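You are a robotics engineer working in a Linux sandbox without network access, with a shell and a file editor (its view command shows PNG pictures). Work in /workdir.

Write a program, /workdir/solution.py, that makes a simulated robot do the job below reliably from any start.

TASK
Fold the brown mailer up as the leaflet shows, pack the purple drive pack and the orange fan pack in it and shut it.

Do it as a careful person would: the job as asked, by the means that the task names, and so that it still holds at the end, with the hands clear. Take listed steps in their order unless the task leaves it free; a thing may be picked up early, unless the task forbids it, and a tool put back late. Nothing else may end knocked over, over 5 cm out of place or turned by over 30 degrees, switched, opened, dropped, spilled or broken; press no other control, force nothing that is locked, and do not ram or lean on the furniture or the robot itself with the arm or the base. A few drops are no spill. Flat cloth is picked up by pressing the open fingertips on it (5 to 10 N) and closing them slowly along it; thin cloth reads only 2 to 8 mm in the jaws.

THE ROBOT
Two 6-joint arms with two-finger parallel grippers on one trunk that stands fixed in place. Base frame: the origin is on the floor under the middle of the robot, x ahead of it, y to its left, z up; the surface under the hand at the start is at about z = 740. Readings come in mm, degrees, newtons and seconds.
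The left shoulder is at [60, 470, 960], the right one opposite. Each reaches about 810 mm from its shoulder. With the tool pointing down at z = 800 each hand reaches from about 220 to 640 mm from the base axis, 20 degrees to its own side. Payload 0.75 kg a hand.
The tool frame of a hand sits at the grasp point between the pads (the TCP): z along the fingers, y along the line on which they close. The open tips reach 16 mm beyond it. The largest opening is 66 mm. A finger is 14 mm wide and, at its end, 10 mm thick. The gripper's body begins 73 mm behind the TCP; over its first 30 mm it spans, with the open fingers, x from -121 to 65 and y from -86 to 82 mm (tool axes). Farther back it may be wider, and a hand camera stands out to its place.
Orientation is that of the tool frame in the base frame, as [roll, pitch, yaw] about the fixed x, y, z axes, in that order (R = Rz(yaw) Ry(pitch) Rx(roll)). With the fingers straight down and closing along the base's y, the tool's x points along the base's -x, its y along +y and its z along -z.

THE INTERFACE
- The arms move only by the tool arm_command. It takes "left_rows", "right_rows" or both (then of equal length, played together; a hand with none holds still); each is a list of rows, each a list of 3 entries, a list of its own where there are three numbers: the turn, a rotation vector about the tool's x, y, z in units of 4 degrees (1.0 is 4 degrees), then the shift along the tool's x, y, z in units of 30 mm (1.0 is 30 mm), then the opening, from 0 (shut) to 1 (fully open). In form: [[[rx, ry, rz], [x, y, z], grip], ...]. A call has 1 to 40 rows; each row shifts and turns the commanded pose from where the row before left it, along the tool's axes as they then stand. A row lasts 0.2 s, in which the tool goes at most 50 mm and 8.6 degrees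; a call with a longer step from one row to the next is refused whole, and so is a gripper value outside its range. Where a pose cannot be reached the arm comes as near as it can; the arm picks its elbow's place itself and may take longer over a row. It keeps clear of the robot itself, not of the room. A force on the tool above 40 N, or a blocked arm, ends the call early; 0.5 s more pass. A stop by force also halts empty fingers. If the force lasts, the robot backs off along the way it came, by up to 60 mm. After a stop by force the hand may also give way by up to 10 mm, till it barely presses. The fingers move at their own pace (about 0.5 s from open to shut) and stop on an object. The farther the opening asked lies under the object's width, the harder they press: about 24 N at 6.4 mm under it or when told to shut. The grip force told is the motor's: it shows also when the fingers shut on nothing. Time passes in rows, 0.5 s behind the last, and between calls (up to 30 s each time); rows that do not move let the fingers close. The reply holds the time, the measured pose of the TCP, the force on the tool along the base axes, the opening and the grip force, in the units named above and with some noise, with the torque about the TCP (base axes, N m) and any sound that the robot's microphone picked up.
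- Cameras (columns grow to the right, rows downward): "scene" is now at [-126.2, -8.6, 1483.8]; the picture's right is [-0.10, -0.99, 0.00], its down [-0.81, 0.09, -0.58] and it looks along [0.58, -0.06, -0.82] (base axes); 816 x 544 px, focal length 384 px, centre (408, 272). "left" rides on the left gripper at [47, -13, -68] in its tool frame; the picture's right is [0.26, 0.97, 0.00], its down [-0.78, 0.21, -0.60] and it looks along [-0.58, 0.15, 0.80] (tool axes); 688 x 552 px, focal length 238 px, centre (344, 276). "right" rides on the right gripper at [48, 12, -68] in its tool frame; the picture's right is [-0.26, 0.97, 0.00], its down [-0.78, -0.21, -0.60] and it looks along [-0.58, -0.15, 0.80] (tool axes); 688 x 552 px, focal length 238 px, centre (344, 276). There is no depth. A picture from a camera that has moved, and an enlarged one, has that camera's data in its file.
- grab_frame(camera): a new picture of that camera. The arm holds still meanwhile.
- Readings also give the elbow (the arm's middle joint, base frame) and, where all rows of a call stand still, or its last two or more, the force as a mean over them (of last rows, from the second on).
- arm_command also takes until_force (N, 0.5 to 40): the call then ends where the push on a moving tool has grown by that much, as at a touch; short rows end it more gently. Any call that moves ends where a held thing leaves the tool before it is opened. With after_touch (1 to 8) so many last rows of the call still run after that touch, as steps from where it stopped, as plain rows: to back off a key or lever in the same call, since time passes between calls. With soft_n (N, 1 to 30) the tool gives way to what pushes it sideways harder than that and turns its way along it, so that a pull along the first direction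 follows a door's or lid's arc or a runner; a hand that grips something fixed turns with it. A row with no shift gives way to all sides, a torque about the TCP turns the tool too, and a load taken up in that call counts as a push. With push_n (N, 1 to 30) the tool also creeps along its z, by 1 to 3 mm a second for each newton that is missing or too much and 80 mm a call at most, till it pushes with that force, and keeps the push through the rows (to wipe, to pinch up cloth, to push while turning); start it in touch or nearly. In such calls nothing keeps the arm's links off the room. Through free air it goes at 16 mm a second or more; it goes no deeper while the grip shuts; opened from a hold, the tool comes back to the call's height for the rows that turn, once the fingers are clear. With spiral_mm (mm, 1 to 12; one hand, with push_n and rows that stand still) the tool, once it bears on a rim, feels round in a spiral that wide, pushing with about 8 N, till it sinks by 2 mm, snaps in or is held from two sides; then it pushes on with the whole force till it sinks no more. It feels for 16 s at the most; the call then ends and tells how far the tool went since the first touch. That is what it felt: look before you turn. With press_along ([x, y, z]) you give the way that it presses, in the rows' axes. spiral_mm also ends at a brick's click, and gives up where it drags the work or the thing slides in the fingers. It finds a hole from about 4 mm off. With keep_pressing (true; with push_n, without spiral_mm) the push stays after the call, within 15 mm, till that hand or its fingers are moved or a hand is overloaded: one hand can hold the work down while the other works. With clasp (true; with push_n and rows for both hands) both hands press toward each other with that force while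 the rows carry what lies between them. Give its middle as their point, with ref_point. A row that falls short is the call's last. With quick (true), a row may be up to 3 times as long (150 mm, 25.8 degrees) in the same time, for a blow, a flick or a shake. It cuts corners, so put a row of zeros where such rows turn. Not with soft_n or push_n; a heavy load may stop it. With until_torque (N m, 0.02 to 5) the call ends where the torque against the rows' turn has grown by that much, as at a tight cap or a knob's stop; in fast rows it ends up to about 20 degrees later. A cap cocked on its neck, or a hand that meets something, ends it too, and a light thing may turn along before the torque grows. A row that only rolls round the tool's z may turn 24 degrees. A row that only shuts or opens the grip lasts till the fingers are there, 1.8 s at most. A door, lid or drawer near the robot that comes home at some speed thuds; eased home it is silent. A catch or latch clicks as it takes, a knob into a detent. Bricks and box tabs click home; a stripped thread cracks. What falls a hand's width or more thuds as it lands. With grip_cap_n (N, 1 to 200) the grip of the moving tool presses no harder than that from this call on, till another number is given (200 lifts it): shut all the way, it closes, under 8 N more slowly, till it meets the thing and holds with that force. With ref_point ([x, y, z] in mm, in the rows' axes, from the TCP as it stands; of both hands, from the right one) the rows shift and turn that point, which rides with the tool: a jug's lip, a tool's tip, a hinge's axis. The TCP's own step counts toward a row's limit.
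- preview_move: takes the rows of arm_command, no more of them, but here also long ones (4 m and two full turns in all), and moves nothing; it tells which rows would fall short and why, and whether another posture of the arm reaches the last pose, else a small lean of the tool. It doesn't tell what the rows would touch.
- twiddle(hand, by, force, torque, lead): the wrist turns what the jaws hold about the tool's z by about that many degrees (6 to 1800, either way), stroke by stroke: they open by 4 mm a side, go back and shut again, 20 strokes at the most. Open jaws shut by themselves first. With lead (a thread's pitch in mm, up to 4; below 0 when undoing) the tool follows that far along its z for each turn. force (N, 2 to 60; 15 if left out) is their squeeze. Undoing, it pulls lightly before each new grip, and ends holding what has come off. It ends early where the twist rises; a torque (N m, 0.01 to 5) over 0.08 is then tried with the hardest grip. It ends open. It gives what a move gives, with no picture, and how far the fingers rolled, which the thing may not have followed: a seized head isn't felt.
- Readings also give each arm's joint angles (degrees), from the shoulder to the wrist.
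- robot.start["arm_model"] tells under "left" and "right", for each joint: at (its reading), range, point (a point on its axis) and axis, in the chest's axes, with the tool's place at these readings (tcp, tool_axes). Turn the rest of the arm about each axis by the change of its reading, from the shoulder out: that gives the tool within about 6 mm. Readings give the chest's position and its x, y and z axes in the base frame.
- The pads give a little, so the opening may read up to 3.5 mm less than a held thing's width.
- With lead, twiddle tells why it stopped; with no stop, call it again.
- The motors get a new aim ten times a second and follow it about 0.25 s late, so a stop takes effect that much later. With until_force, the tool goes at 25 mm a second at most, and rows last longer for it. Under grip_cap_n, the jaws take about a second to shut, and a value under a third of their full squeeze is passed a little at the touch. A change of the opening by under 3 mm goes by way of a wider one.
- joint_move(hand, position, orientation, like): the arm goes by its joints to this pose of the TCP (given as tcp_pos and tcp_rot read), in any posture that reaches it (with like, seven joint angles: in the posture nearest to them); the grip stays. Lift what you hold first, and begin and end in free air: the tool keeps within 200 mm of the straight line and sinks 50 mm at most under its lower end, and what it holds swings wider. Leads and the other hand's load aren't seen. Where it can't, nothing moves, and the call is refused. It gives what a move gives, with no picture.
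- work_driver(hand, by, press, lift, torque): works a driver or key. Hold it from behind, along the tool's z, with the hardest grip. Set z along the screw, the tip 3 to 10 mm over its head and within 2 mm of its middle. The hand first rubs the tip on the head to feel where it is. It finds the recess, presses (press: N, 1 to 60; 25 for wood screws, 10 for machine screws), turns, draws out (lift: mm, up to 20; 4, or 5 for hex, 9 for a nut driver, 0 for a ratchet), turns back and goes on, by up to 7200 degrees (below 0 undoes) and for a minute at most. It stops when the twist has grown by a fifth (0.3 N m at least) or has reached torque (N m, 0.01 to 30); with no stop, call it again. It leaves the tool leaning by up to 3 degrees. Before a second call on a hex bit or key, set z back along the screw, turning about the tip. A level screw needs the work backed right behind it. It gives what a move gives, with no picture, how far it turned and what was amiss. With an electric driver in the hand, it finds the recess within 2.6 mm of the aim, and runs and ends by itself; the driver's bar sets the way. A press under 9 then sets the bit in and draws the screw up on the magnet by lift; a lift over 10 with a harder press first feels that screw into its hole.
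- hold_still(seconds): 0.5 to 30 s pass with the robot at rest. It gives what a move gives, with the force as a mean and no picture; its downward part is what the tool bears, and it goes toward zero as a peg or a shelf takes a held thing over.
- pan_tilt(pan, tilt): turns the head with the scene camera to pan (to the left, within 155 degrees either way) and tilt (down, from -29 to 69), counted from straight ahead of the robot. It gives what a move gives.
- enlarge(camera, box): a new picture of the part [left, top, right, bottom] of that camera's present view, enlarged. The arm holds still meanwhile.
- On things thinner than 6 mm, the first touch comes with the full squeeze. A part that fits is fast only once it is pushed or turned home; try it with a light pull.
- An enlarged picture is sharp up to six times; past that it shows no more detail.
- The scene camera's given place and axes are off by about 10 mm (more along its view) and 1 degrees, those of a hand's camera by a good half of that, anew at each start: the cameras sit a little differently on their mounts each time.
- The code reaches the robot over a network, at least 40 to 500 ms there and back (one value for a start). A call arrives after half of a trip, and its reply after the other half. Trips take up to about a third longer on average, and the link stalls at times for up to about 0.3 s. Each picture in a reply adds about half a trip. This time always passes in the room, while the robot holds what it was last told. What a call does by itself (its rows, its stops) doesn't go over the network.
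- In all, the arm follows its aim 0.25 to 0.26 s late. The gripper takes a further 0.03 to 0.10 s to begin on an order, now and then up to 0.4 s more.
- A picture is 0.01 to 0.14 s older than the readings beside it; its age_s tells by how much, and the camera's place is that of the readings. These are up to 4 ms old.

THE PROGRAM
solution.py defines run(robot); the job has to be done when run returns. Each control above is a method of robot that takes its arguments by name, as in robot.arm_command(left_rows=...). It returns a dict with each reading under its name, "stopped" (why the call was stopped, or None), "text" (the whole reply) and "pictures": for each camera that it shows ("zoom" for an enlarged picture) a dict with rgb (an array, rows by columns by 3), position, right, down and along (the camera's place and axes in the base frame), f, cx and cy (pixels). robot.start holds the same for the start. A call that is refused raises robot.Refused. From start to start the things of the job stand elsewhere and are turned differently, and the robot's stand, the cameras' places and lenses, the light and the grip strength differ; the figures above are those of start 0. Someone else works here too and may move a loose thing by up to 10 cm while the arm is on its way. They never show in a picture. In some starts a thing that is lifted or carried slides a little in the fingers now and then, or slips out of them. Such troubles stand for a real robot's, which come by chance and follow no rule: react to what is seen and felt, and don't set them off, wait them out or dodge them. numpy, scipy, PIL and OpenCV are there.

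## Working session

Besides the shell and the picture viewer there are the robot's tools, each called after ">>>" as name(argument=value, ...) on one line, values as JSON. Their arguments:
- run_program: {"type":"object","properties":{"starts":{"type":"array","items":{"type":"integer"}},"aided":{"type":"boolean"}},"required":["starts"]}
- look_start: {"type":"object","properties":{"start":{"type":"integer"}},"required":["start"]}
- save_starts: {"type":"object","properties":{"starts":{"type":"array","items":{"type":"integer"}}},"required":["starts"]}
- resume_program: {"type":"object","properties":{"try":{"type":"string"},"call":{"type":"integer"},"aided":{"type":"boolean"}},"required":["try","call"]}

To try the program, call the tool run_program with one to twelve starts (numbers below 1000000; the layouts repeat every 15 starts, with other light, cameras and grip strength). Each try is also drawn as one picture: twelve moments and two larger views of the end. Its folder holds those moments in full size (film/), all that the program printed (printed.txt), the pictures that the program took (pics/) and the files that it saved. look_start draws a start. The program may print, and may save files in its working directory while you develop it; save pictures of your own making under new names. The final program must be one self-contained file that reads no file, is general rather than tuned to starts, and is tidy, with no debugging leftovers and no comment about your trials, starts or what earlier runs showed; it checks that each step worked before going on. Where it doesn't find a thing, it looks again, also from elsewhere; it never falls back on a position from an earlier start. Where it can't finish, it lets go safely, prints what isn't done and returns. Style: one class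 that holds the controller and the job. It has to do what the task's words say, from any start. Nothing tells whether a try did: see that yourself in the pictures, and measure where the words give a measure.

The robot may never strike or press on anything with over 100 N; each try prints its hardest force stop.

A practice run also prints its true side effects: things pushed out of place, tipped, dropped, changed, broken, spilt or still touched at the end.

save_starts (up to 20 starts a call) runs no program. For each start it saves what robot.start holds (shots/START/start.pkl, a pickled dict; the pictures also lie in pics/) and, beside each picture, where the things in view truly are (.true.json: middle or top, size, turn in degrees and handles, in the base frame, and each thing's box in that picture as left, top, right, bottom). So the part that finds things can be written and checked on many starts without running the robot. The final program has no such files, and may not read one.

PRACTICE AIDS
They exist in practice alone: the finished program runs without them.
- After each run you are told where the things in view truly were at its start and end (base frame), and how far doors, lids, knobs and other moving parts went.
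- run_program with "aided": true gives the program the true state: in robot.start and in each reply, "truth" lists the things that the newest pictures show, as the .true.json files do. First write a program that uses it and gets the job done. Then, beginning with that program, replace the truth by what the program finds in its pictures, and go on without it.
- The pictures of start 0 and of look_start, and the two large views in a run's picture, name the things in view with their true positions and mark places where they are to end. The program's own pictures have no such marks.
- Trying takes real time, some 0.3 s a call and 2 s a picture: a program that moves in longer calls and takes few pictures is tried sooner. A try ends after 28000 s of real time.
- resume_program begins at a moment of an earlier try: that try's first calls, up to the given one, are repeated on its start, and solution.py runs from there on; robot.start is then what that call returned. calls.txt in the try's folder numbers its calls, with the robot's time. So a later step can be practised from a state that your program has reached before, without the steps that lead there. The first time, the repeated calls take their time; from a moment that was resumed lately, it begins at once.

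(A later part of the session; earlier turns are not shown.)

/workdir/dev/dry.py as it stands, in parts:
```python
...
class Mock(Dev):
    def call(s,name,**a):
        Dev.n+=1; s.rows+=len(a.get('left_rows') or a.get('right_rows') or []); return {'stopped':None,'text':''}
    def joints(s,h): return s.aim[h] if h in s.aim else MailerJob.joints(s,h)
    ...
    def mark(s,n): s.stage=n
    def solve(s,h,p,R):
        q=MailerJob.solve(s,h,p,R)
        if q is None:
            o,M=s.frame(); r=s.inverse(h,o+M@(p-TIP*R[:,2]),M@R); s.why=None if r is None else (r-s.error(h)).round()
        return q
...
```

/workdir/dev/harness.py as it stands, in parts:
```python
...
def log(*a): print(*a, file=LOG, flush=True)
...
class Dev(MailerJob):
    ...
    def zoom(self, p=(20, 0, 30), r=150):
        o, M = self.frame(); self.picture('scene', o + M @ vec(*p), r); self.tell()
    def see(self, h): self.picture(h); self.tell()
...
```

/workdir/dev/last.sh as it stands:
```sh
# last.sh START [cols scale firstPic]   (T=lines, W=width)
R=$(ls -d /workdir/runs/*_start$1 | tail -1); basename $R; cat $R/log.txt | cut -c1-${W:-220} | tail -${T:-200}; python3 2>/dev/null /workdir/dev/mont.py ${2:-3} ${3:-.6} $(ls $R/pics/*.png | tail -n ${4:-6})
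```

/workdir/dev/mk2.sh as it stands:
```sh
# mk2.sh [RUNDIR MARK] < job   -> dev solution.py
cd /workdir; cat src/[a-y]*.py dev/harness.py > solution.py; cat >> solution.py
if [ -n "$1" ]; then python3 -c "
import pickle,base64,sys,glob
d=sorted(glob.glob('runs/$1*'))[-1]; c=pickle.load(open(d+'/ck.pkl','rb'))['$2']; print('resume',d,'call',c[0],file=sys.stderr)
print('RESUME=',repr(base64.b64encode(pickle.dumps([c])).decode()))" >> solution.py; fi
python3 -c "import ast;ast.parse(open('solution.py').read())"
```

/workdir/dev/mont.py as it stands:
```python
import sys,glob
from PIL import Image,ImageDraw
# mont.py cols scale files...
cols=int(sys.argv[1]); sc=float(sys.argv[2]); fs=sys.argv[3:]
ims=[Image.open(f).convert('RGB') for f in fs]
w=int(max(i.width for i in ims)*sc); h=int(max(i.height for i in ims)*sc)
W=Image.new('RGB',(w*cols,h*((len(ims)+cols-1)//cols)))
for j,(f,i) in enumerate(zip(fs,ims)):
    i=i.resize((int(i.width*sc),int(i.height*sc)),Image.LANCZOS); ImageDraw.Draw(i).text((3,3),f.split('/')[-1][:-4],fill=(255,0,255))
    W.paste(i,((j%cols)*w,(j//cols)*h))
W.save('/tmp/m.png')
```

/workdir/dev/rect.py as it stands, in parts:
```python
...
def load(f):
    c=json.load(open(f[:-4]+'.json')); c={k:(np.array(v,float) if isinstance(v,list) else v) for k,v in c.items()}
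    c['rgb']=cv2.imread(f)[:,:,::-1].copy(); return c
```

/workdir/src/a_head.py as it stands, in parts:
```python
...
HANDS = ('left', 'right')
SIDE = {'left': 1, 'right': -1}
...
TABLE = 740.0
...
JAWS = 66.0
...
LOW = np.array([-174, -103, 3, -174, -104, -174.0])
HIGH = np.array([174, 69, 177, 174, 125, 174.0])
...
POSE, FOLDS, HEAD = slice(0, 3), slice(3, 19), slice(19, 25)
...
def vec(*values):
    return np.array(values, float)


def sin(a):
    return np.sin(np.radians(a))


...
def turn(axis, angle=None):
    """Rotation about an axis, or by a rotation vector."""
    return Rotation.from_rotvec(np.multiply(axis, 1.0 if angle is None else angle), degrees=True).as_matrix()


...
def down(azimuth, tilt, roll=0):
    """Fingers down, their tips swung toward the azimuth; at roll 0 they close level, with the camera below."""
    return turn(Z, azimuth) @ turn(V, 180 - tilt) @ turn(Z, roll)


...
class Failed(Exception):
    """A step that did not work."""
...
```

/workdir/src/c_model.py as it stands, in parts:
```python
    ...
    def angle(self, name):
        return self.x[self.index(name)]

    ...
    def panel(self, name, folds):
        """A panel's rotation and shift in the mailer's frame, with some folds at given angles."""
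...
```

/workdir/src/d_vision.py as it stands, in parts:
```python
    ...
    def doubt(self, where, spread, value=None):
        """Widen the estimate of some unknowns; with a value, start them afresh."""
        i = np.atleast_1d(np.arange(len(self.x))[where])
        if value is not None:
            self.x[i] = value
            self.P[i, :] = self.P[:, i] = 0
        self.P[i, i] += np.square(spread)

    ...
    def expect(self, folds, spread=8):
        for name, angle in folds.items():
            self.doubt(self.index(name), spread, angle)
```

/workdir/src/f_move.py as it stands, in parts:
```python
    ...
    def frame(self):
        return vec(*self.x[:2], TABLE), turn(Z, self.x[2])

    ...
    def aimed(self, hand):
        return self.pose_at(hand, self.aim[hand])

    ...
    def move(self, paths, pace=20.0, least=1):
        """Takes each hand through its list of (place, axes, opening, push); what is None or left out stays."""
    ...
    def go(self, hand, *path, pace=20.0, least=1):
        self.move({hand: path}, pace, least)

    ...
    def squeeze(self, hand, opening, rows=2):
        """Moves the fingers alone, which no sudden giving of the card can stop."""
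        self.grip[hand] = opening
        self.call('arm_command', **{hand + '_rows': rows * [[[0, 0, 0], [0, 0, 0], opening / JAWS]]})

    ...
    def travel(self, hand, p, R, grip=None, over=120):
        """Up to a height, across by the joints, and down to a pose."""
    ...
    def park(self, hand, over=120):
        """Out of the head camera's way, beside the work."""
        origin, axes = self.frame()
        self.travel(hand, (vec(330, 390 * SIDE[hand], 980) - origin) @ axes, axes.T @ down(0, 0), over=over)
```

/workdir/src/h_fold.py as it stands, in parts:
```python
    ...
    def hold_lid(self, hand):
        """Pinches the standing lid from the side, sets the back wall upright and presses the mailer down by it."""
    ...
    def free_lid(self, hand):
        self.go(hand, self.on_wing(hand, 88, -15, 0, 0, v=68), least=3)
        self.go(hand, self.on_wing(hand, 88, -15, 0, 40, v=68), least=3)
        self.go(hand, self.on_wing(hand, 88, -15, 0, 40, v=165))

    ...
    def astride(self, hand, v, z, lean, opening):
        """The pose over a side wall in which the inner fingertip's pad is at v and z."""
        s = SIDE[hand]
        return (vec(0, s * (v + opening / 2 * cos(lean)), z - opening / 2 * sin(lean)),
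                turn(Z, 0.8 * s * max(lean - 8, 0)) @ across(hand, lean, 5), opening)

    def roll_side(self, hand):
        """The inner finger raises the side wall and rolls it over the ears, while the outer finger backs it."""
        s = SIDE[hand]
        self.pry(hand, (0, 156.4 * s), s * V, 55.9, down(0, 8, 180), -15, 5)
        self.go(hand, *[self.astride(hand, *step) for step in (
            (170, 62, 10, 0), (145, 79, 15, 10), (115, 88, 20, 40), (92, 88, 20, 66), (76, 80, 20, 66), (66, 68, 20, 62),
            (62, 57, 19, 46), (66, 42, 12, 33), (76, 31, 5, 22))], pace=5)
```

>>> resume_program(try="038_start10", call=160, aided=true)

```text
start 10: the program ran to its end; ended at 550 s after 12 calls; force stops 0; side effects: return box lid is still touched; return box right dust is still touched; picture: runs/040_start10/film.png
truly, at the start (base frame, mm): brown mailer middle [392.0, 6.0, 741.0], turned -96.0 degrees; purple drive pack middle [620.0, 278.0, 748.0], turned 66.0 degrees; brown mailer inside top [396.0, 6.0, 742.0], turned -96.0 degrees; orange fan pack middle [399.0, -386.0, 748.0], turned 79.0 degrees; brown mailer right front ear middle [306.0, -100.0, 741.0], turned to -0.0 degrees (shut 90.0, open 0.0); brown mailer right wall top middle [376.0, -147.0, 741.0], turned to -0.0 degrees (shut 90.0, open 0.0); brown mailer right inner wall middle [373.0, -177.0, 741.0], turned to -0.0 degrees (shut 90.0, open 0.0); brown mailer right outer wall middle [379.0, -117.0, 741.0], turned to -0.0 degrees (shut 90.0, open 0.0); brown mailer right back ear middle [455.0, -115.0, 741.0], turned to 0.0 degrees (shut 90.0, open 0.0); brown mailer front wall middle [316.0, 14.0, 741.0], turned to 0.0 degrees (shut 90.0, open 0.0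); brown mailer back wall middle [468.0, -2.0, 741.0], turned to -0.0 degrees (shut 90.0, open 0.0); brown mailer right lid wing middle [533.0, -117.0, 741.0], turned to 0.0 degrees (shut 90.0, open 0.0); brown mailer lid middle [543.0, -10.0, 741.0], turned to -0.0 degrees (shut 90.0, open 0.0); brown mailer left front ear middle [330.0, 128.0, 741.0], turned to -0.0 degrees (shut 90.0, open 0.0); brown mailer left outer wall middle [405.0, 130.0, 741.0], turned to -0.0 degrees (shut 90.0, open 0.0); black adapter pack middle [603.0, -237.0, 748.0], turned -55.0 degrees
truly, at the end (base frame, mm): brown mailer middle [398.0, 4.0, 742.0], turned -96.0 degrees; purple drive pack middle [620.0, 278.0, 748.0], turned 66.0 degrees; brown mailer inside top [402.0, 4.0, 742.0], turned -96.0 degrees; orange fan pack middle [399.0, -386.0, 748.0], turned 79.0 degrees; brown mailer right lid wing middle [462.0, -111.0, 841.0], turned to -0.1 degrees (shut 90.0, open 0.0); brown mailer right back ear middle [419.0, -92.0, 770.0], turned to 88.6 degrees (shut 90.0, open 0.0); brown mailer lid middle [472.0, -3.0, 840.0], turned to -17.5 degrees (shut 90.0, open 0.0); brown mailer tuck flap middle [502.0, -6.0, 906.0], turned to 0.1 degrees (shut 90.0, open 0.0); brown mailer back wall middle [450.0, -1.0, 769.0], turned to 83.7 degrees (shut 90.0, open 0.0); brown mailer right front ear middle [358.0, -87.0, 770.0], turned to 86.9 degrees (shut 90.0, open 0.0); brown mailer right outer wall middle [385.0, -119.0, 742.0], turned to 0.3 degrees (shut 90.0, open 0.0); brown mailer right wall top middle [382.0, -149.0, 742.0], turned to 0.1 degrees (shut 90.0, open 0.0); brown mailer right inner wall middle [379.0, -179.0, 742.0], turned to -0.1 degrees (shut 90.0, open 0.0); brown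 mailer front wall middle [347.0, 10.0, 770.0], turned to 84.0 degrees (shut 90.0, open 0.0); brown mailer left lid wing middle [484.0, 104.0, 841.0], turned to -0.1 degrees (shut 90.0, open 0.0); brown mailer left back ear middle [438.0, 95.0, 770.0], turned to 89.3 degrees (shut 90.0, open 0.0)
truly, parts that move: brown mailer right front ear turns from 90 (shut) to 0 (open) degrees: -0 at the start, -0 to 86.9 on the way, 86.9 at the end; brown mailer right wall top turns from 90 (shut) to 0 (open) degrees: -0 at the start, -0 to 0.1 on the way, 0.1 at the end; brown mailer right inner wall turns from 90 (shut) to 0 (open) degrees: -0 at the start, -0.1 to -0 on the way, -0.1 at the end; brown mailer right outer wall turns from 90 (shut) to 0 (open) degrees: -0 at the start, -0 to 0.3 on the way, 0.3 at the end; brown mailer right back ear turns from 90 (shut) to 0 (open) degrees: 0 at the start, 0 to 88.6 on the way, 88.6 at the end; brown mailer front wall turns from 90 (shut) to 0 (open) degrees: 0 at the start, 0 to 84.1 on the way, 84 at the end; brown mailer back wall turns from 90 (shut) to 0 (open) degrees: -0 at the start, -0 to 83.9 on the way, 83.7 at the end; brown mailer right lid wing turns from 90 (shut) to 0 (open) degrees: 0 at the start, -0.2 to 0.5 on the way, -0.1 at the end
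```

```bash
cd /workdir; W=200 T=120 bash dev/last.sh 10 3 .6 3
```

```text
040_start10
#161 l[ 0 94 18] e[-0.1 -1.7  0.8] F[ 2 -3 -1] w20.0 | base[-1 -1  1] -1 F=84 B=84 lid=-18 Lfe=89 Lbe=89 Lo=89 Lt=86 Li=83 Rbe=89
#162 l[ 0 94 18] e[ 0.3 -1.6  0.4] F[ 3 -5  0] w20.4 | 
#163 l[ 0 94 18] e[ 0.2 -0.3  0.6] F[0 0 1] w5.8 | base[-1  0  1] -1 F=84 B=84 lid=-18 Lfe=90 Lbe=90 Lo=90 Lt=72 Li=108 Rbe=89
#164 l[ 0 94 18] e[ 0.  -0.3  0.7] F[ 1 -2  0] w6.0 | base[-2  0  1] -1 F=84 B=84 lid=-18 Lfe=89 Lbe=89 Lo=90 Lt=72 Li=108 Rbe=89
   !! 165 heard: click
#165 l[ 0 94 12] e[ 0.4 -0.1 -0.9] F[ 4 -3 11] w6.1 | base[-2  0  1] -1 F=84 B=84 lid=-18 Lfe=89 Lbe=89 Lo=90 Lt=90 Li=90 Rbe=89
#166 l[ 0 94 12] e[-1.7 -0.3  0.4] F[ 0 -1  0] w6.1 | base[-3  0  2] -0 tilt1 F=84 B=84 lid=-18 Lfe=89 Lbe=89 Lo=90 Lt=90 Li=90 Rbe=89
#167 l[ 0 94 12] e[-0.7  0.1  0.3] F[ 2 -2  0] w22.1 | base[-2  0  1] -1 F=84 B=84 lid=-18 Lfe=89 Lbe=89 Lo=89 Lt=89 Li=90 Rbe=89
tried (3.5, 15)
#168 l[ 0 93 90] e[0.1 0.9 2.1] F[-2  2  0] w22.1 | base[-2  0  1] -1 tilt1 B=84 lid=-18 Lfe=89 Lbe=89 Lo=89 Lt=89 Li=90 Rfe=87 Rbe=89
#172 | base[-2  0  2] -1 tilt1 F=84 B=84 lid=-18 Lbe=89 Rfe=87 Rbe=89
== side1 call 172 t=550
```

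View /tmp/m.png

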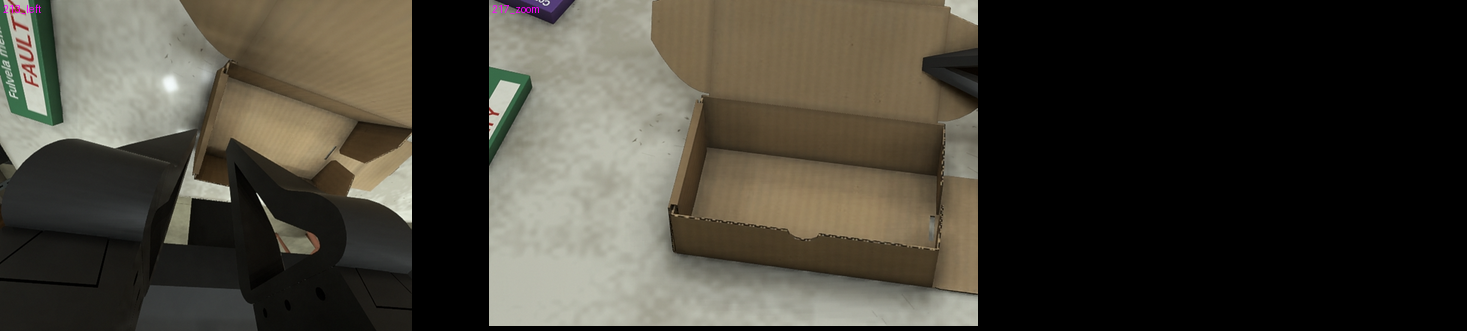

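```bash
cd /workdir
tail -5 runs/040_start10/calls.txt | cut -c1-200; ls runs/040_start10 runs/040_start10/film
```

```text
168 540.2 s arm_command
169 540.3 s grab_frame
170 542.1 s arm_command
171 550.1 s arm_command
172 550.2 s enlarge
runs/040_start10:
calls.txt
ck.pkl
film
film.png
log.txt
pics
printed.txt
solution.py

runs/040_start10/film:
00_518s.png
01_518s.png
02_518s.png
03_550s.png
04_550s.png
05_550s.png
06_550s.png
07_550s.png
08_550s.png
09_550s.png
10_550s.png
11_550s.png
```

```bash
cd /workdir; python3 - <<'E'
import json,glob,numpy as np
for s in range(15):
    f=glob.glob(f'shots/{s}/pics/*scene*.true.json')
    T={}
    for g in glob.glob(f'shots/{s}/pics/*.true.json'):
        d=json.load(open(g)); d=d if isinstance(d,list) else d.get('things',d)
        for t in d: T[t['name']]=t
    if s==0: print([ (k,v) for k,v in T.items() if 'purple' in k], [k for k in T if 'mailer' not in k])
    o=[]
    for k,t in T.items():
        if 'mailer' in k: continue
        c=t.get('centre') or t.get('top'); sh=(60,470) if c[1]>0 else (60,-470)
        o.append(f"{k.split()[0][:3]}({c[0]:.0f},{c[1]:.0f},{t.get('yaw',0):.0f})"+(f" r{np.hypot(c[0]-sh[0],c[1]-sh[1]):.0f} az{np.degrees(np.arctan2(c[1]-sh[1],c[0]-sh[0])):.0f} z{c[2]:.0f}" if k[:3] in('pur','ora') else ''))
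    print(s,' '.join(sorted(o)))
E
```

```text
[('purple drive pack', {'name': 'purple drive pack', 'centre': [505.0, 321.0, 750.0], 'size': [105.0, 38.0, 16.0], 'yaw': -168.0, 'tilt': 2, 'foot_top_z': [740.0, 759.0], 'box': [354, 237, 383, 290]})] ['purple drive pack', 'orange fan pack', 'blue processor pack', 'black adapter pack']
0 bla(473,-166,-85) blu(395,-180,-94) ora(310,-160,126) r398 az51 z748 pur(505,321,-168) r469 az-19 z750
1 blu(387,-343,-88) gre(317,235,24) ora(300,-320,-124) r283 az32 z748 pur(476,219,-8) r486 az-31 z748
2 gre(363,379,15) ora(324,-240,175) r350 az41 z748 pur(562,411,-141) r505 az-7 z748
3 bla(475,-244,-115) blu(479,-361,-91) ora(354,-324,33) r328 az26 z748 pur(660,277,158) r630 az-18 z748 thu(436,-477,-90)
4 ora(280,-191,160) r355 az52 z748 pur(455,234,-167) r460 az-31 z750
5 gre(338,344,12) ora(306,-236,-116) r340 az44 z748 pur(586,373,-157) r535 az-10 z748
6 bla(411,-231,-73) blu(346,-318,-65) ora(273,-220,67) r328 az50 z750 pur(576,233,-84) r568 az-25 z748
7 gre(406,272,20) ora(345,-281,27) r342 az34 z748 pur(572,236,92) r563 az-25 z748
8 bla(422,-272,-108) blu(379,-420,-99) ora(293,-331,34) r271 az31 z748 pur(498,160,42) r537 az-35 z748
9 blu(477,-211,-106) ora(352,-252,-55) r364 az37 z748 pur(608,269,136) r584 az-20 z748
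10 bla(603,-237,-55) ora(399,-386,79) r349 az14 z748 pur(620,278,66) r592 az-19 z748
11 blu(419,-332,-97) ora(295,-309,138) r285 az34 z748 pur(462,273,13) r448 az-26 z748
12 blu(310,-278,-95) ora(387,-316,93) r361 az25 z748 pur(597,283,131) r569 az-19 z748
13 bla(538,-321,-91) blu(369,-345,-98) ora(286,-350,83) r256 az28 z748 pur(450,155,-42) r501 az-39 z748 thu(336,-563,-90) whi(428,-540,-90)
14 ora(272,-300,-11) r272 az39 z748 pur(486,275,-27) r469 az-25 z748
```

```bash
cd /workdir; cat >> src/h_fold.py <<'E'
        self.go(hand, *[self.astride(hand, *step) for step in ((72, 22, 2, 28), (74, 18, 0, 26), (84, 18, 0, 20))], pace=3)

    def seat_tab(self, hand):
        """Pinches the two walls together, and draws the inner one down with a light grip till its tab clicks home."""
        self.squeeze(hand, 0)
        self.squeeze(hand, 3.5)
        self.go(hand, (self.aimed(hand)[0] - 6 * Z, None, None, -15 * Z), pace=1.5)
        clicked = 'click' in self.reading['text']
        self.go(hand, (None, None, None, -3 * Z), least=2)
        self.squeeze(hand, 22)
        return clicked
E
cat > src/i_shut.py <<'E'

    # ---------------------------------------------------------------- shutting

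    def crease_tuck(self, hand):
        """Pinches the tuck from the side and bends it as far as it must go to enter, so that it keeps a spring."""
        s = SIDE[hand]

        def pose(tuck, grip=0, v=63):
            R, t = self.panel('tuck', {'tuck': tuck})
            return R @ vec(238, v * s, 1) + t, R @ down(-90 * s, 90, 90 * s), grip

        self.travel(hand, *pose(0, v=150)[:2], 36, over=150)
        self.look(hand)
        self.go(hand, pose(0, 36, 110), pose(0, 30), pace=12)
        self.squeeze(hand, 0)
        self.go(hand, *[pose(a) for a in np.linspace(12, 108, 9)], pace=6)
        self.call('hold_still', seconds=10)
        self.go(hand, *[pose(a) for a in np.linspace(100, 60, 4)], pace=6)
        self.squeeze(hand, 30)
        self.go(hand, pose(60, 30, 150))
        self.expect({'tuck': 60})

    def lower_lid(self):
        """Both hands push the wings in, and draw the lid forward by them till they are between the side walls."""
        def pose(hand, back, lid, wing, off=0):
            s = SIDE[hand]
            R, t = self.panel(hand + ' wing', {'back': back, 'lid': lid, hand + ' wing': wing})
            tool = down(-100 * s, 70)
            outward = -R[:, 2]
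            corner = np.tanh(4 * outward @ tool[:, 0]) * 7 * tool[:, 0] + np.tanh(4 * outward @ tool[:, 1]) * 10 * tool[:, 1]
            return R @ vec(160, 122 * s, -off) + t + corner, tool, 0

        back, lid = self.angle('back'), self.angle('lid')
        for hand, s in SIDE.items():
            p, R, _ = pose(hand, back, lid, 0, 15)
            self.travel(hand, p + 45 * s * V, R, 0, over=130)
            self.look(hand)
        self.move({hand: [pose(hand, back, lid, 0, 15)] for hand in HANDS}, pace=8)
        steps = [(back, lid, 0), (back, lid + 6, 10), (88, lid + 9, 25), (90, lid + 9, 45), (90, lid + 9, 65), (90, lid + 12, 85),
                 (90, 0, 100), (90, 15, 102), (90, 30, 100), (90, 45, 95)]
        for step in steps:
            self.move({hand: [pose(hand, *step)] for hand in HANDS}, pace=3)
        self.move({hand: [pose(hand, 90, 45, 90, 8), pose(hand, 90, 40, 90, 50)] for hand in HANDS}, pace=8)
        self.expect({'back': 88, 'lid': 40, 'left wing': 86, 'right wing': 86})

    def on_flap(self, name, u, v, folds, tool, off=0):
        """The pose in which the leading corner of the shut fingertips touches a panel's outer face."""
        R, t = self.panel(name, folds)
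        outward = -R[:, 2] @ tool
        return R @ vec(u, v, -off) + t + tool @ (np.tanh(4 * outward) * (7, 10, 0)), tool, 0
E
cat > src/h_pack.py <<'E'

    # ---------------------------------------------------------------- packing

    def pick(self, hand, centre, yaw, size):
        """Takes a pack across its width; returns its axes in the tool's frame."""
        origin, axes = self.frame()
        p = (vec(*centre[:2], TABLE + 6) - origin) @ axes
        radial = (vec(*centre[:2], 0) - (60, 470 * SIDE[hand], 0)) @ axes
        options = []
        for tilt in (0, 8, 16, 24, 32):
            for quarter in range(0, 360, 90 if size[0] == size[1] else 180):
                pack = turn(Z, yaw + quarter - self.x[2])
                R = turn(np.cross(radial, Z) / np.linalg.norm(radial), tilt) @ pack @ down(0, 0)
                q = self.solve(hand, p, R)
                if q is not None and min((q - LOW).min(), (HIGH - q).min()) > 5 and q[2] > 25:
                    options.append((tilt, abs(q[5]), R, pack))
        if not options:
            raise Failed('a pack is out of reach')
        _, _, R, pack = min(options, key=lambda option: option[:2])
        p = p + Z * (size[1] / 2 + 10) * abs(R[2, 1])
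        self.travel(hand, p + 50 * Z, R, JAWS, over=110)
        self.go(hand, (p,), pace=10)
        self.squeeze(hand, 0, 4)
        self.go(hand, (p + 30 * Z,), pace=8)
        return np.degrees(np.arcsin(R[2, 0]))

    def put(self, hand, v, size, pitch):
        """Sets the held pack down on the floor, with the hand tilted away from the lid."""
        s = SIDE[hand]
        options = [turn(V, -8) @ turn(Z, azimuth) @ down(0, -pitch) for azimuth in (90, -90)]
        p = vec(7, v, 8 + size[1] / 2 * sin(8))
        R = min(options, key=lambda R: abs(self.solve(hand, p, R)[5]))
        self.travel(hand, p + vec(-15, 0, 100), R, over=110)
        self.go(hand, (p + vec(-7, 0, 50),), (p + vec(-1, 0, 8),), pace=10)
        self.go(hand, (p, None, None, -2 * Z), pace=3)
        self.squeeze(hand, size[1] + 7)
        self.go(hand, (p + vec(-7, 0, 50), None, None, 0 * Z), (p + vec(-15, 0, 100),), pace=10)
E
cat > /tmp/job.py <<'E'
def job(j):
    j.verbose=False
    def look(): j.doubt(POSE,(5,5,2.5)); j.look('scene')
    j.expect({'left outer':90,'left top':90,'left inner':90},1)
    j.free_lid('right'); j.park('right'); look()
    j.hold_lid('left'); look(); j.verbose=True
    j.roll_side('right'); log('click',j.seat_tab('right')); j.go('right',(vec(0,-93,90),None,None,0*Z))
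    j.expect({'right outer':90,'right top':90,'right inner':90},1); j.verbose=False
    j.park('right'); j.free_lid('left'); j.park('left'); look(); j.mark('box'); j.verbose=True
    for h,c,yaw,size,v in (('right',(399,-386),79,(50,50,17),-55),('left',(620,278),66,(105,38,16),28.5)):
        pitch=j.pick(h,c,yaw,size); log('pitch',pitch); j.see(h); j.put(h,v,size,pitch); j.park(h); look()
    j.zoom(); j.mark('packed')
E
bash dev/mk2.sh 040 side1 < /tmp/job.py; python3 dev/dry.py
```

```text
resume runs/040_start10 call 172
Traceback (most recent call last):
  File "/workdir/dev/dry.py", line 53, in <module>
    try: job(j); e=''
         ~~~^^^
  File "solution.py", line 994, in job
  File "solution.py", line 812, in seat_tab
KeyError: 'text'
```

```bash
cd /workdir; sed -i "s/Dev.n+=1; s.rows+=/s.reading['text']='click'; Dev.n+=1; s.rows+=/" dev/dry.py; python3 dev/dry.py
```

```text
[400.   4.  -5.] 137s  r cube/lid -2 [811, 994]; r cube/Rw -3 [811, 994]; r rail/lid -7 [849, 998]; l rail/lid -7 [852, 998]; l rail/tuck -0 [850, 998]
```

>>> resume_program(try="040_start10", call=172, aided=true)

```text
start 10: the program ran to its end; ended at 732 s after 71 calls; force stops 0; side effects: none; picture: runs/041_start10/film.png
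truly, at the start (base frame, mm): brown mailer middle [392.0, 6.0, 741.0], turned -96.0 degrees; purple drive pack middle [620.0, 278.0, 748.0], turned 66.0 degrees; brown mailer inside top [396.0, 6.0, 742.0], turned -96.0 degrees; orange fan pack middle [399.0, -386.0, 748.0], turned 79.0 degrees; brown mailer right front ear middle [306.0, -100.0, 741.0], turned to -0.0 degrees (shut 90.0, open 0.0); brown mailer right wall top middle [376.0, -147.0, 741.0], turned to -0.0 degrees (shut 90.0, open 0.0); brown mailer right inner wall middle [373.0, -177.0, 741.0], turned to -0.0 degrees (shut 90.0, open 0.0); brown mailer right outer wall middle [379.0, -117.0, 741.0], turned to -0.0 degrees (shut 90.0, open 0.0); brown mailer right back ear middle [455.0, -115.0, 741.0], turned to 0.0 degrees (shut 90.0, open 0.0); brown mailer front wall middle [316.0, 14.0, 741.0], turned to 0.0 degrees (shut 90.0, open 0.0); brown mailer back wall middle [468.0, -2.0, 741.0], turned to -0.0 degrees (shut 90.0, open 0.0); brown mailer right lid wing middle [533.0, -117.0, 741.0], turned to 0.0 degrees (shut 90.0, open 0.0); brown mailer lid middle [543.0, -10.0, 741.0], turned to -0.0 degrees (shut 90.0, open 0.0); brown mailer left front ear middle [330.0, 128.0, 741.0], turned to -0.0 degrees (shut 90.0, open 0.0); brown mailer left outer wall middle [405.0, 130.0, 741.0], turned to -0.0 degrees (shut 90.0, open 0.0); black adapter pack middle [603.0, -237.0, 748.0], turned -55.0 degrees
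truly, at the end (base frame, mm): brown mailer middle [323.0, -151.0, 786.0], turned -58.0 degrees; purple drive pack middle [625.0, 274.0, 748.0], turned 66.0 degrees; brown mailer inside top [325.0, -150.0, 782.0], turned -58.0 degrees; brown mailer right front ear middle [386.0, -224.0, 825.0], turned to 86.9 degrees (shut 90.0, open 0.0); thumb nut middle [436.0, -477.0, 766.0], turned -90.0 degrees; brown mailer right outer wall middle [400.0, -237.0, 794.0], turned to 50.6 degrees (shut 90.0, open 0.0); brown mailer right wall top middle [428.0, -241.0, 803.0], turned to 27.7 degrees (shut 90.0, open 0.0); thumb nut middle [436.0, -513.0, 766.0], turned -90.0 degrees; brown mailer right inner wall middle [426.0, -214.0, 808.0], turned to 77.1 degrees (shut 90.0, open 0.0); brown mailer front wall middle [328.0, -148.0, 844.0], turned to 82.8 degrees (shut 90.0, open 0.0); thumb nut middle [436.0, -549.0, 766.0], turned -90.0 degrees; green memory pack middle [445.0, 276.0, 748.0], turned -12.0 degrees; brown mailer right back ear middle [404.0, -211.0, 768.0], turned to 88.6 degrees (shut 90.0, open 0.0); thumb nut middle [436.0, -585.0, 766.0], turned -90.0 degrees; blue processor pack middle [524.0, -362.0, 748.0], turned -96.0 degrees; white fan plug middle [528.0, -490.0, 758.0], turned -90.0 degrees
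truly, parts that move: brown mailer right front ear turns from 90 (shut) to 0 (open) degrees: -0 at the start, -0 to 89.9 on the way, 86.9 at the end; brown mailer right wall top turns from 90 (shut) to 0 (open) degrees: -0 at the start, -0 to 56.1 on the way, 27.7 at the end; brown mailer right inner wall turns from 90 (shut) to 0 (open) degrees: -0 at the start, -0.1 to 138.7 on the way, 77.1 at the end; brown mailer right outer wall turns from 90 (shut) to 0 (open) degrees: -0 at the start, -0 to 90.5 on the way, 50.6 at the end; brown mailer right back ear turns from 90 (shut) to 0 (open) degrees: 0 at the start, 0 to 90.2 on the way, 88.6 at the end; brown mailer front wall turns from 90 (shut) to 0 (open) degrees: 0 at the start, 0 to 84.5 on the way, 82.8 at the end; brown mailer back wall turns from 90 (shut) to 0 (open) degrees: -0 at the start, -0 to 88.7 on the way, 83.8 at the end; brown mailer right lid wing turns from 90 (shut) to 0 (open) degrees: 0 at the start, -0.4 to 0.5 on the way, -0.4 at the end
```

```bash
cd /workdir; W=190 T=120 bash dev/last.sh 10 3 .6 6
```

```text
041_start10
#179 v0 scene 0.85 pose[399.3   7.9  -6.4] d[-0.5  3.9 -1.4] | base[ 0 -1  1] 0 Lt=89 | EST F=88 Lfe=84 Lbe=83
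#183 v1 left 0.52 pose[399.5   7.9  -6.4] d[ 0.2  0.  -0.1] | base[ 0 -1  1] 0 F=84 B=84 lid=-18 Lfe=89 Lbe=89 Lo=89 Lt=89 Li=90 | EST F=88 Lfe=84 Lbe=83
#187 v2 scene 0.88 pose[398.4   7.2  -5.6] d[-1.1 -0.7  0.8] | base[ 2 -1  1] -0 F=84 B=89 lid=-22 Lfe=89 Lbe=89 Lo=90 Lt=89 Li=90 Rbe=89 | EST F=88 Lfe=84 Lbe=83
#190 v3 right 0.85 pose[398.4   7.2  -5.7] d[ 0.  -0.1 -0. ] | base[ 1 -1  1] -0 B=89 lid=-22 Lfe=89 Lbe=89 Lo=90 Lt=89 Li=90 | EST F=88 Lfe=84 Lbe=83
#191 r[   0 -228    5] e[-0.5  1.1  1.5] F[0 1 1] w0.0 | 
#192 r[   0 -228    4] e[-0.2  1.3  2.7] F[-2 -3  1] w0.0 | 
#193 r[   0 -222    4] e[0.3 1.2 2.7] F[-2 -6  5] w0.0 | base[1 0 1] -0 B=89 lid=-22 Lbe=89 Lo=90 Lt=89 Li=90 Rfe=87
#194 r[   0 -195   42] e[1.4 2.4 2.6] F[ 0 -2  1] w0.0 | base[2 1 1] -0 lid=-22 Lbe=89 Lo=90 Lt=89 Li=90 Rfe=87 Rbe=89 Rt=11 Ri=47
#195 r[  0 -87  30] e[0.7 4.7 4.2] F[ 1  2 -1] w22.3 | base[1 2 1] -0 F=84 B=88 lid=-22 Lbe=89 Lt=89 Rfe=89 Rbe=90 Ro=90 Rt=8 Ri=139
#196 r[  0 -94  18] e[-1.1  4.4  2.5] F[-1  0 -1] w20.8 | base[1 2 1] -0 F=84 lid=-22 Lbe=89 Lt=89 Rfe=90 Rbe=90 Ro=90 Rt=35 Ri=133
#197 r[  0 -94  18] e[-1.4  3.8  2.5] F[-1  0  0] w5.6 | base[2 1 2] -0 tilt1 F=84 lid=-21 Lbe=89 Lt=89 Li=90 Rfe=90 Rbe=90 Ro=90 Rt=53 Ri=126
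#198 r[  0 -94  18] e[-1.4  3.7  2.5] F[-1  0  0] w5.7 | base[1 1 2] -0 tilt1 F=84 lid=-21 Lbe=89 Lt=89 Li=90 Rfe=90 Rbe=90 Ro=90 Rt=54 Ri=126
#199 r[  0 -94  12] e[-1.9  3.2  1. ] F[ 3  6 13] w5.7 | base[2 1 1] -0 F=84 lid=-22 Lbe=89 Lt=89 Rfe=90 Rbe=90 Ro=90 Rt=56 Ri=124
#200 r[  0 -94  12] e[-2.1  2.1  0.9] F[0 1 3] w5.6 | base[1 0 1] -0 F=84 lid=-22 Lbe=89 Lt=89 Rfe=90 Rbe=90 Ro=90 Rt=56 Ri=124
#201 r[  0 -94  12] e[-1.9  2.   0.9] F[1 3 1] w21.6 | base[1 0 1] -0 F=84 lid=-22 Lbe=89 Lt=89 Rfe=90 Rbe=90 Ro=90 Rt=48 Ri=123
click False
#202 r[  0 -93  90] e[-0.1  1.2  2.4] F[-2 -2  0] w21.7 | base[ 1 -1  2] 1 tilt1 lid=-22 Lbe=89 Lt=89 Li=90 Rfe=87 Rbe=89 Ro=51 Rt=28 Ri=78
#211 v4 scene 0.74 pose[396.6   7.2  -4.7] d[-1.8  0.   1. ] | base[ 4 -1  1] -0 Lt=89 Rt=28 Ri=78 | EST F=88 lid=-15 Lfe=83 Lbe=82 Ro=90 Rt=89 Ri=89
== box call 211 t=654
#214 r[  34 -392    6] e[-0.6  0.5  1.4] F[-2 -1  0] w65.4 | base[ 4 -1  1] -0 Ro=51 Rt=28
#215 r[  34 -392    6] e[-0.7  1.1  1.6] F[ 0 -1 -1] w48.7 | 
#216 r[  34 -392   36] e[-0.1  1.1  1.5] F[ 2  0 -1] w48.7 | 
pitch -7.016709298534876e-15
#220 r[  6 -55  19] e[0.1 2.6 2.1] F[1 2 1] w48.7 | base[ 5 -3  1] -0 F=84 B=89 lid=-18 Lo=90 Lt=89 Li=90 Rfe=87 Rbe=89 Ro=51 Rt=28 Ri=78
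#221 r[  7 -55  11] e[-0.1  3.1  9.6] F[-2 -4  8] w49.0 | 
#222 r[  7 -55  11] e[-0.2  3.6  9.5] F[0 0 1] w56.9 | base[ 2 -2  1] -0 F=83 B=84 lid=-20 Lbe=89 Lt=89 Li=90 Rfe=87 Rbe=89 Ro=51 Rt=28 Ri=78
#223 r[ -8 -55 111] e[0.2 2.  1.5] F[3 4 0] w56.9 | base[ 1 -2  1] -0 F=83 B=84 lid=-20 Lt=89 Li=90 Rfe=87 Rbe=89 Ro=51 Rt=28 Ri=78
#226 v5 scene 0.64 pose[402.7   5.7  -5.2] d[ 6.1 -1.5 -0.5] | base[-6 -1  1] 0 Lt=89 Rt=28 Ri=78 | EST F=88 Lfe=83 Lbe=82 Ro=90 Rt=88 Ri=88
#229 l[192 291  10] e[-0.7  1.1  1.9] F[1 0 0] w65.9 | base[-6 -1  1] 0 Lfe=89 Lbe=89 Lo=89 Lt=89 Li=90
#230 l[192 291  10] e[-0.4  1.6  2.1] F[ 1 -1  0] w36.5 | 
   !! stop 231 stopped in row 7 (left hand): the held thing left the tool; the commanded pose is now the measured one
#232 l[192 291  40] e[2.  0.  2.8] F[ 2 -1 -2] w0.0 | 
#232 l[192 291  40] e[2.  0.  2.8] F[ 2 -1 -2] w0.0 | 
pitch -0.7054474029936566
#236 l[ 6 28 19] e[ 7.7 -0.6 12.2] F[ 3 -2  0] w0.0 | base[ -72 -155   35] 33 tilt45 F=83 B=84 lid=-24 Lfe=89 Lbe=89 Lo=89 Lt=89 Li=90 Lw=-3 Rbe=89
#237 l[ 7 28 11] e[ 5.5 -0.2  8.3] F[ 3 -3 -2] w0.0 | base[ -70 -158   38] 34 tilt51 F=83 B=84 lid=-23 Lfe=89 Lbe=89 Lo=89 Lt=89 Li=90 Lw=-2 Rbe=89
#238 l[ 7 28 11] e[5.  0.4 7.8] F[ 0  0 -1] w44.6 | base[ -65 -163   46] 37 tilt68 F=83 B=84 lid=-21 Lfe=89 Lbe=89 Lo=89 Lt=89 Li=90 Rbe=89
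#239 l[ -8  29 111] e[ 2.2 -0.8 10.7] F[-2  1  0] w44.6 | base[ -65 -163   46] 37 tilt68 F=83 B=84 lid=-21 Lfe=89 Lbe=89 Lo=89 Lt=89 Li=90 Rfe=87 Ri=77
#242 v6 scene 0.07 pose[402.7   5.7  -5.2] d[0. 0. 0.] | base[ -65 -163   46] 37 tilt68 F=83 Rbe=89 Ro=51 Rt=28 Ri=77 | EST F=88 lid=-17 Lfe=83 Lbe=82 Ro=90 Rt=88 Ri=88
== packed call 243 t=732
```

```bash
cd /workdir
for r in 034 035 036 037; do echo == $r; grep -h "Lo=\|Li=" runs/${r}_*/log.txt | sed -E 's/ F\[[^]]*\]//; s/base\[[^]]*\] -?[0-9]+//; s/lid=-?[0-9]+//; s/R[fb]e=[0-9]+//g' | cut -c1-130 | head -14; done
```

```text
== 034
#169 l[  0 195  42] e[1.1 1.6 3.3] w0.2 |  B=86  Lfe=84 Lbe=85 Lt=26 Li=29 
#170 l[  0 170  62] e[-0.1 -0.3  2.6] w0.2 |  B=86  Lfe=84 Lbe=85 Lo=10 Lt=33 Li=40  
#171 l[  0 150  78] e[ 1.  -1.2  2.1] w9.0 |  B=86  Lfe=84 Lbe=85 Lo=29 Lt=35 Li=40  
#172 l[  0 129  83] e[ 0.8 -1.6  2.6] w30.0 |  B=86  Lfe=84 Lbe=85 Lo=51 Lt=34 Li=38  
#174 l[  0 115  77] e[-0.4  1.2  1.2] w50.0 |  B=85  Lfe=84 Lbe=85 Lo=62 Lt=34 Li=40  
#175 l[  0 100  69] e[ 0.7 -0.6  2.2] w51.8 |  B=85  Lfe=85 Lbe=87 Lo=71 Lt=37 Li=42  
#176 l[ 0 86 59] e[ 1.6 -4.4  8.2] w44.1 |  F=79 B=85  Lfe=88 Lbe=89 Lo=84 Lt=36 Li=39 
#178 l[ 0 81 49] e[ 2.2 -6.7 16.2] w37.7 |  F=79 B=85  Lfe=113 Lbe=139 Lo=95 Lt=33 Li=35 
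#179 l[ 0 82 38] e[ 1.6 -0.6  3. ] w32.9 |  F=79 B=84  Lfe=89 Lbe=89 Lo=88 Lt=69 Li=54 
#180 l[ 0 87 30] e[ 1.6 -1.8  4.6] w22.6 |  F=80 B=84  Lfe=89 Lbe=89 Lo=88 Lt=73 Li=75 
#181 l[ 0 91 24] e[ 1.  -1.5  4.3] w11.3 |  F=80 B=84  Lfe=90 Lbe=89 Lo=90 Lt=71 Li=100 
#182 l[ 0 93 22] e[ 1.3 -1.4  5.4] w5.9 |  F=80 B=84  Lfe=90 Lbe=90 Lo=90 Lt=71 Li=109 
#184 l[ 0 93 22] e[-0.9 -0.1  1.1] w23.8 |  F=81 B=84  Lfe=89 Lbe=89 Lo=89 Lt=64 Li=103 
#185 l[ 0 93 90] e[ 0.2 -0.9  1.4] w23.7 |  B=82  Lfe=85 Lbe=85 Lo=50 Lt=39 Li=60  
== 035
#172 l[  0 107  69] e[ 0.1 -2.4  2.6] w65.5 |  tilt3 B=92  Lfe=84 Lbe=89 Lo=68 Lt=64 Li=22  
#173 l[ 0 95 57] e[-0.1 -2.2  3.3] w62.5 |  F=79 B=89  Lfe=85 Lbe=88 Lo=74 Lt=71 Li=21 
#174 l[ 0 84 50] e[ 0.2 -0.5  3.9] w46.0 |  F=79 B=89  Lfe=92 Lbe=89 Lo=79 Lt=78 Li=22 
#175 l[ 0 82 39] e[ 1.5 -2.   5.1] w33.6 |  F=79 B=89  Lfe=93 Lbe=89 Lo=89 Lt=76 Li=41 
#176 l[ 0 87 30] e[-0.4 -2.9  4.7] w21.8 |  F=79 B=88  Lfe=92 Lbe=89 Lo=90 Lt=74 Li=75 
#177 l[ 0 91 28] e[ 0.2 -1.8  3.9] w15.9 |  F=79 B=88  Lfe=89 Lbe=89 Lo=89 Lt=69 Li=95 
#178 l[ 0 92 28] e[-0.5 -1.3  1.6] w9.6 |  F=80 B=88  Lfe=90 Lbe=89 Lo=90 Lt=70 Li=104 
#179 l[ 0 93 28] e[-1.5 -0.6  0. ] w9.6 |  F=80 B=88  Lfe=90 Lbe=89 Lo=90 Lt=69 Li=109 
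#180 l[ 0 93 28] e[-0.9 -1.7  1.7] w9.6 |  F=80 B=88  Lfe=90 Lbe=89 Lo=90 Lt=68 Li=108 
#181 l[ 0 93 16] e[-1.3 -1.1  2. ] w9.5 |  F=80 B=88  Lfe=90 Lbe=90 Lo=90 Lt=67 Li=112 
#182 l[ 0 93 16] e[-1.6 -1.7  2.4] w5.8 |  F=80 B=88  Lfe=90 Lbe=90 Lo=90 Lt=67 Li=113 
#183 l[ 0 88 28] e[-1.2 -2.3  1.5] w18.8 |  F=80 B=88  Lfe=89 Lbe=89 Lo=90 Lt=61 Li=98 
#184 l[ 0 94 30] e[-1.6 -2.7  0. ] w6.1 |  F=80 B=88  Lfe=90 Lbe=90 Lo=90 Lt=64 Li=116 
#185 l[ 0 94 14] e[-0.1 -2.1  6.8] w6.3 |  F=81 B=87  Lfe=90 Lbe=90 Lo=90 Lt=67 Li=113 
== 036
#177 l[ 0 91 28] e[ 0.1 -2.5  3.4] w14.0 |  F=80 B=88  Lfe=89 Lbe=89 Lo=89 Lt=72 Li=93 
#185 r[-58 -40  35] e[-2.   1.3 -0.4] w0.0 |  F=82 B=81  Lfe=89 Lbe=89 Lo=90 Lt=70 Li=110 
#186 l[ 0 92 28] e[ 0.1 -1.4  2.7] w15.3 |  F=82 B=80  Lfe=89 Lbe=89 Lo=89 Lt=64 Li=101 
#187 r[-56 -40  35] e[-1.7  1.1 -0.6] w0.0 |  F=83 B=80  Lfe=89 Lbe=89 Lo=89 Lt=64 Li=101 
#188 l[ 0 94 28] e[-1.2 -1.2  1. ] w8.4 |  F=83 B=80  Lfe=89 Lbe=90 Lo=90 Lt=68 Li=109 
#189 l[ 0 94 26] e[ 0.8 -1.4  2.7] w5.9 |  F=84 B=80  Lfe=89 Lbe=90 Lo=90 Lt=68 Li=112 
#190 l[ 0 91 28] e[-0.8 -2.5  2.5] w19.3 |  F=84 B=80  Lfe=89 Lbe=89 Lo=89 Lt=61 Li=98 
#191 l[ 0 95 30] e[-0.9 -0.8  0.9] w20.1 |  F=86 B=80  Lfe=89 Lbe=89 Lo=89 Lt=58 Li=98 
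#192 l[ 0 95 14] e[-0.5 -0.8  2.1] w6.3 |  F=85 B=80  Lfe=90 Lbe=90 Lo=90 Lt=67 Li=113 
#193 l[ 0 91 28] e[1.1 0.1 0.6] w19.4 |  tilt4 F=88 B=80  Lfe=89 Lbe=89 Lo=90 Lt=62 Li=100  Ro=2
== 037
#159 l[ 1 88 31] e[0. 0. 0.] w17.1 |  F=80 B=86  Lfe=90 Lbe=90 Lo=90 Lt=32 Li=128 
```

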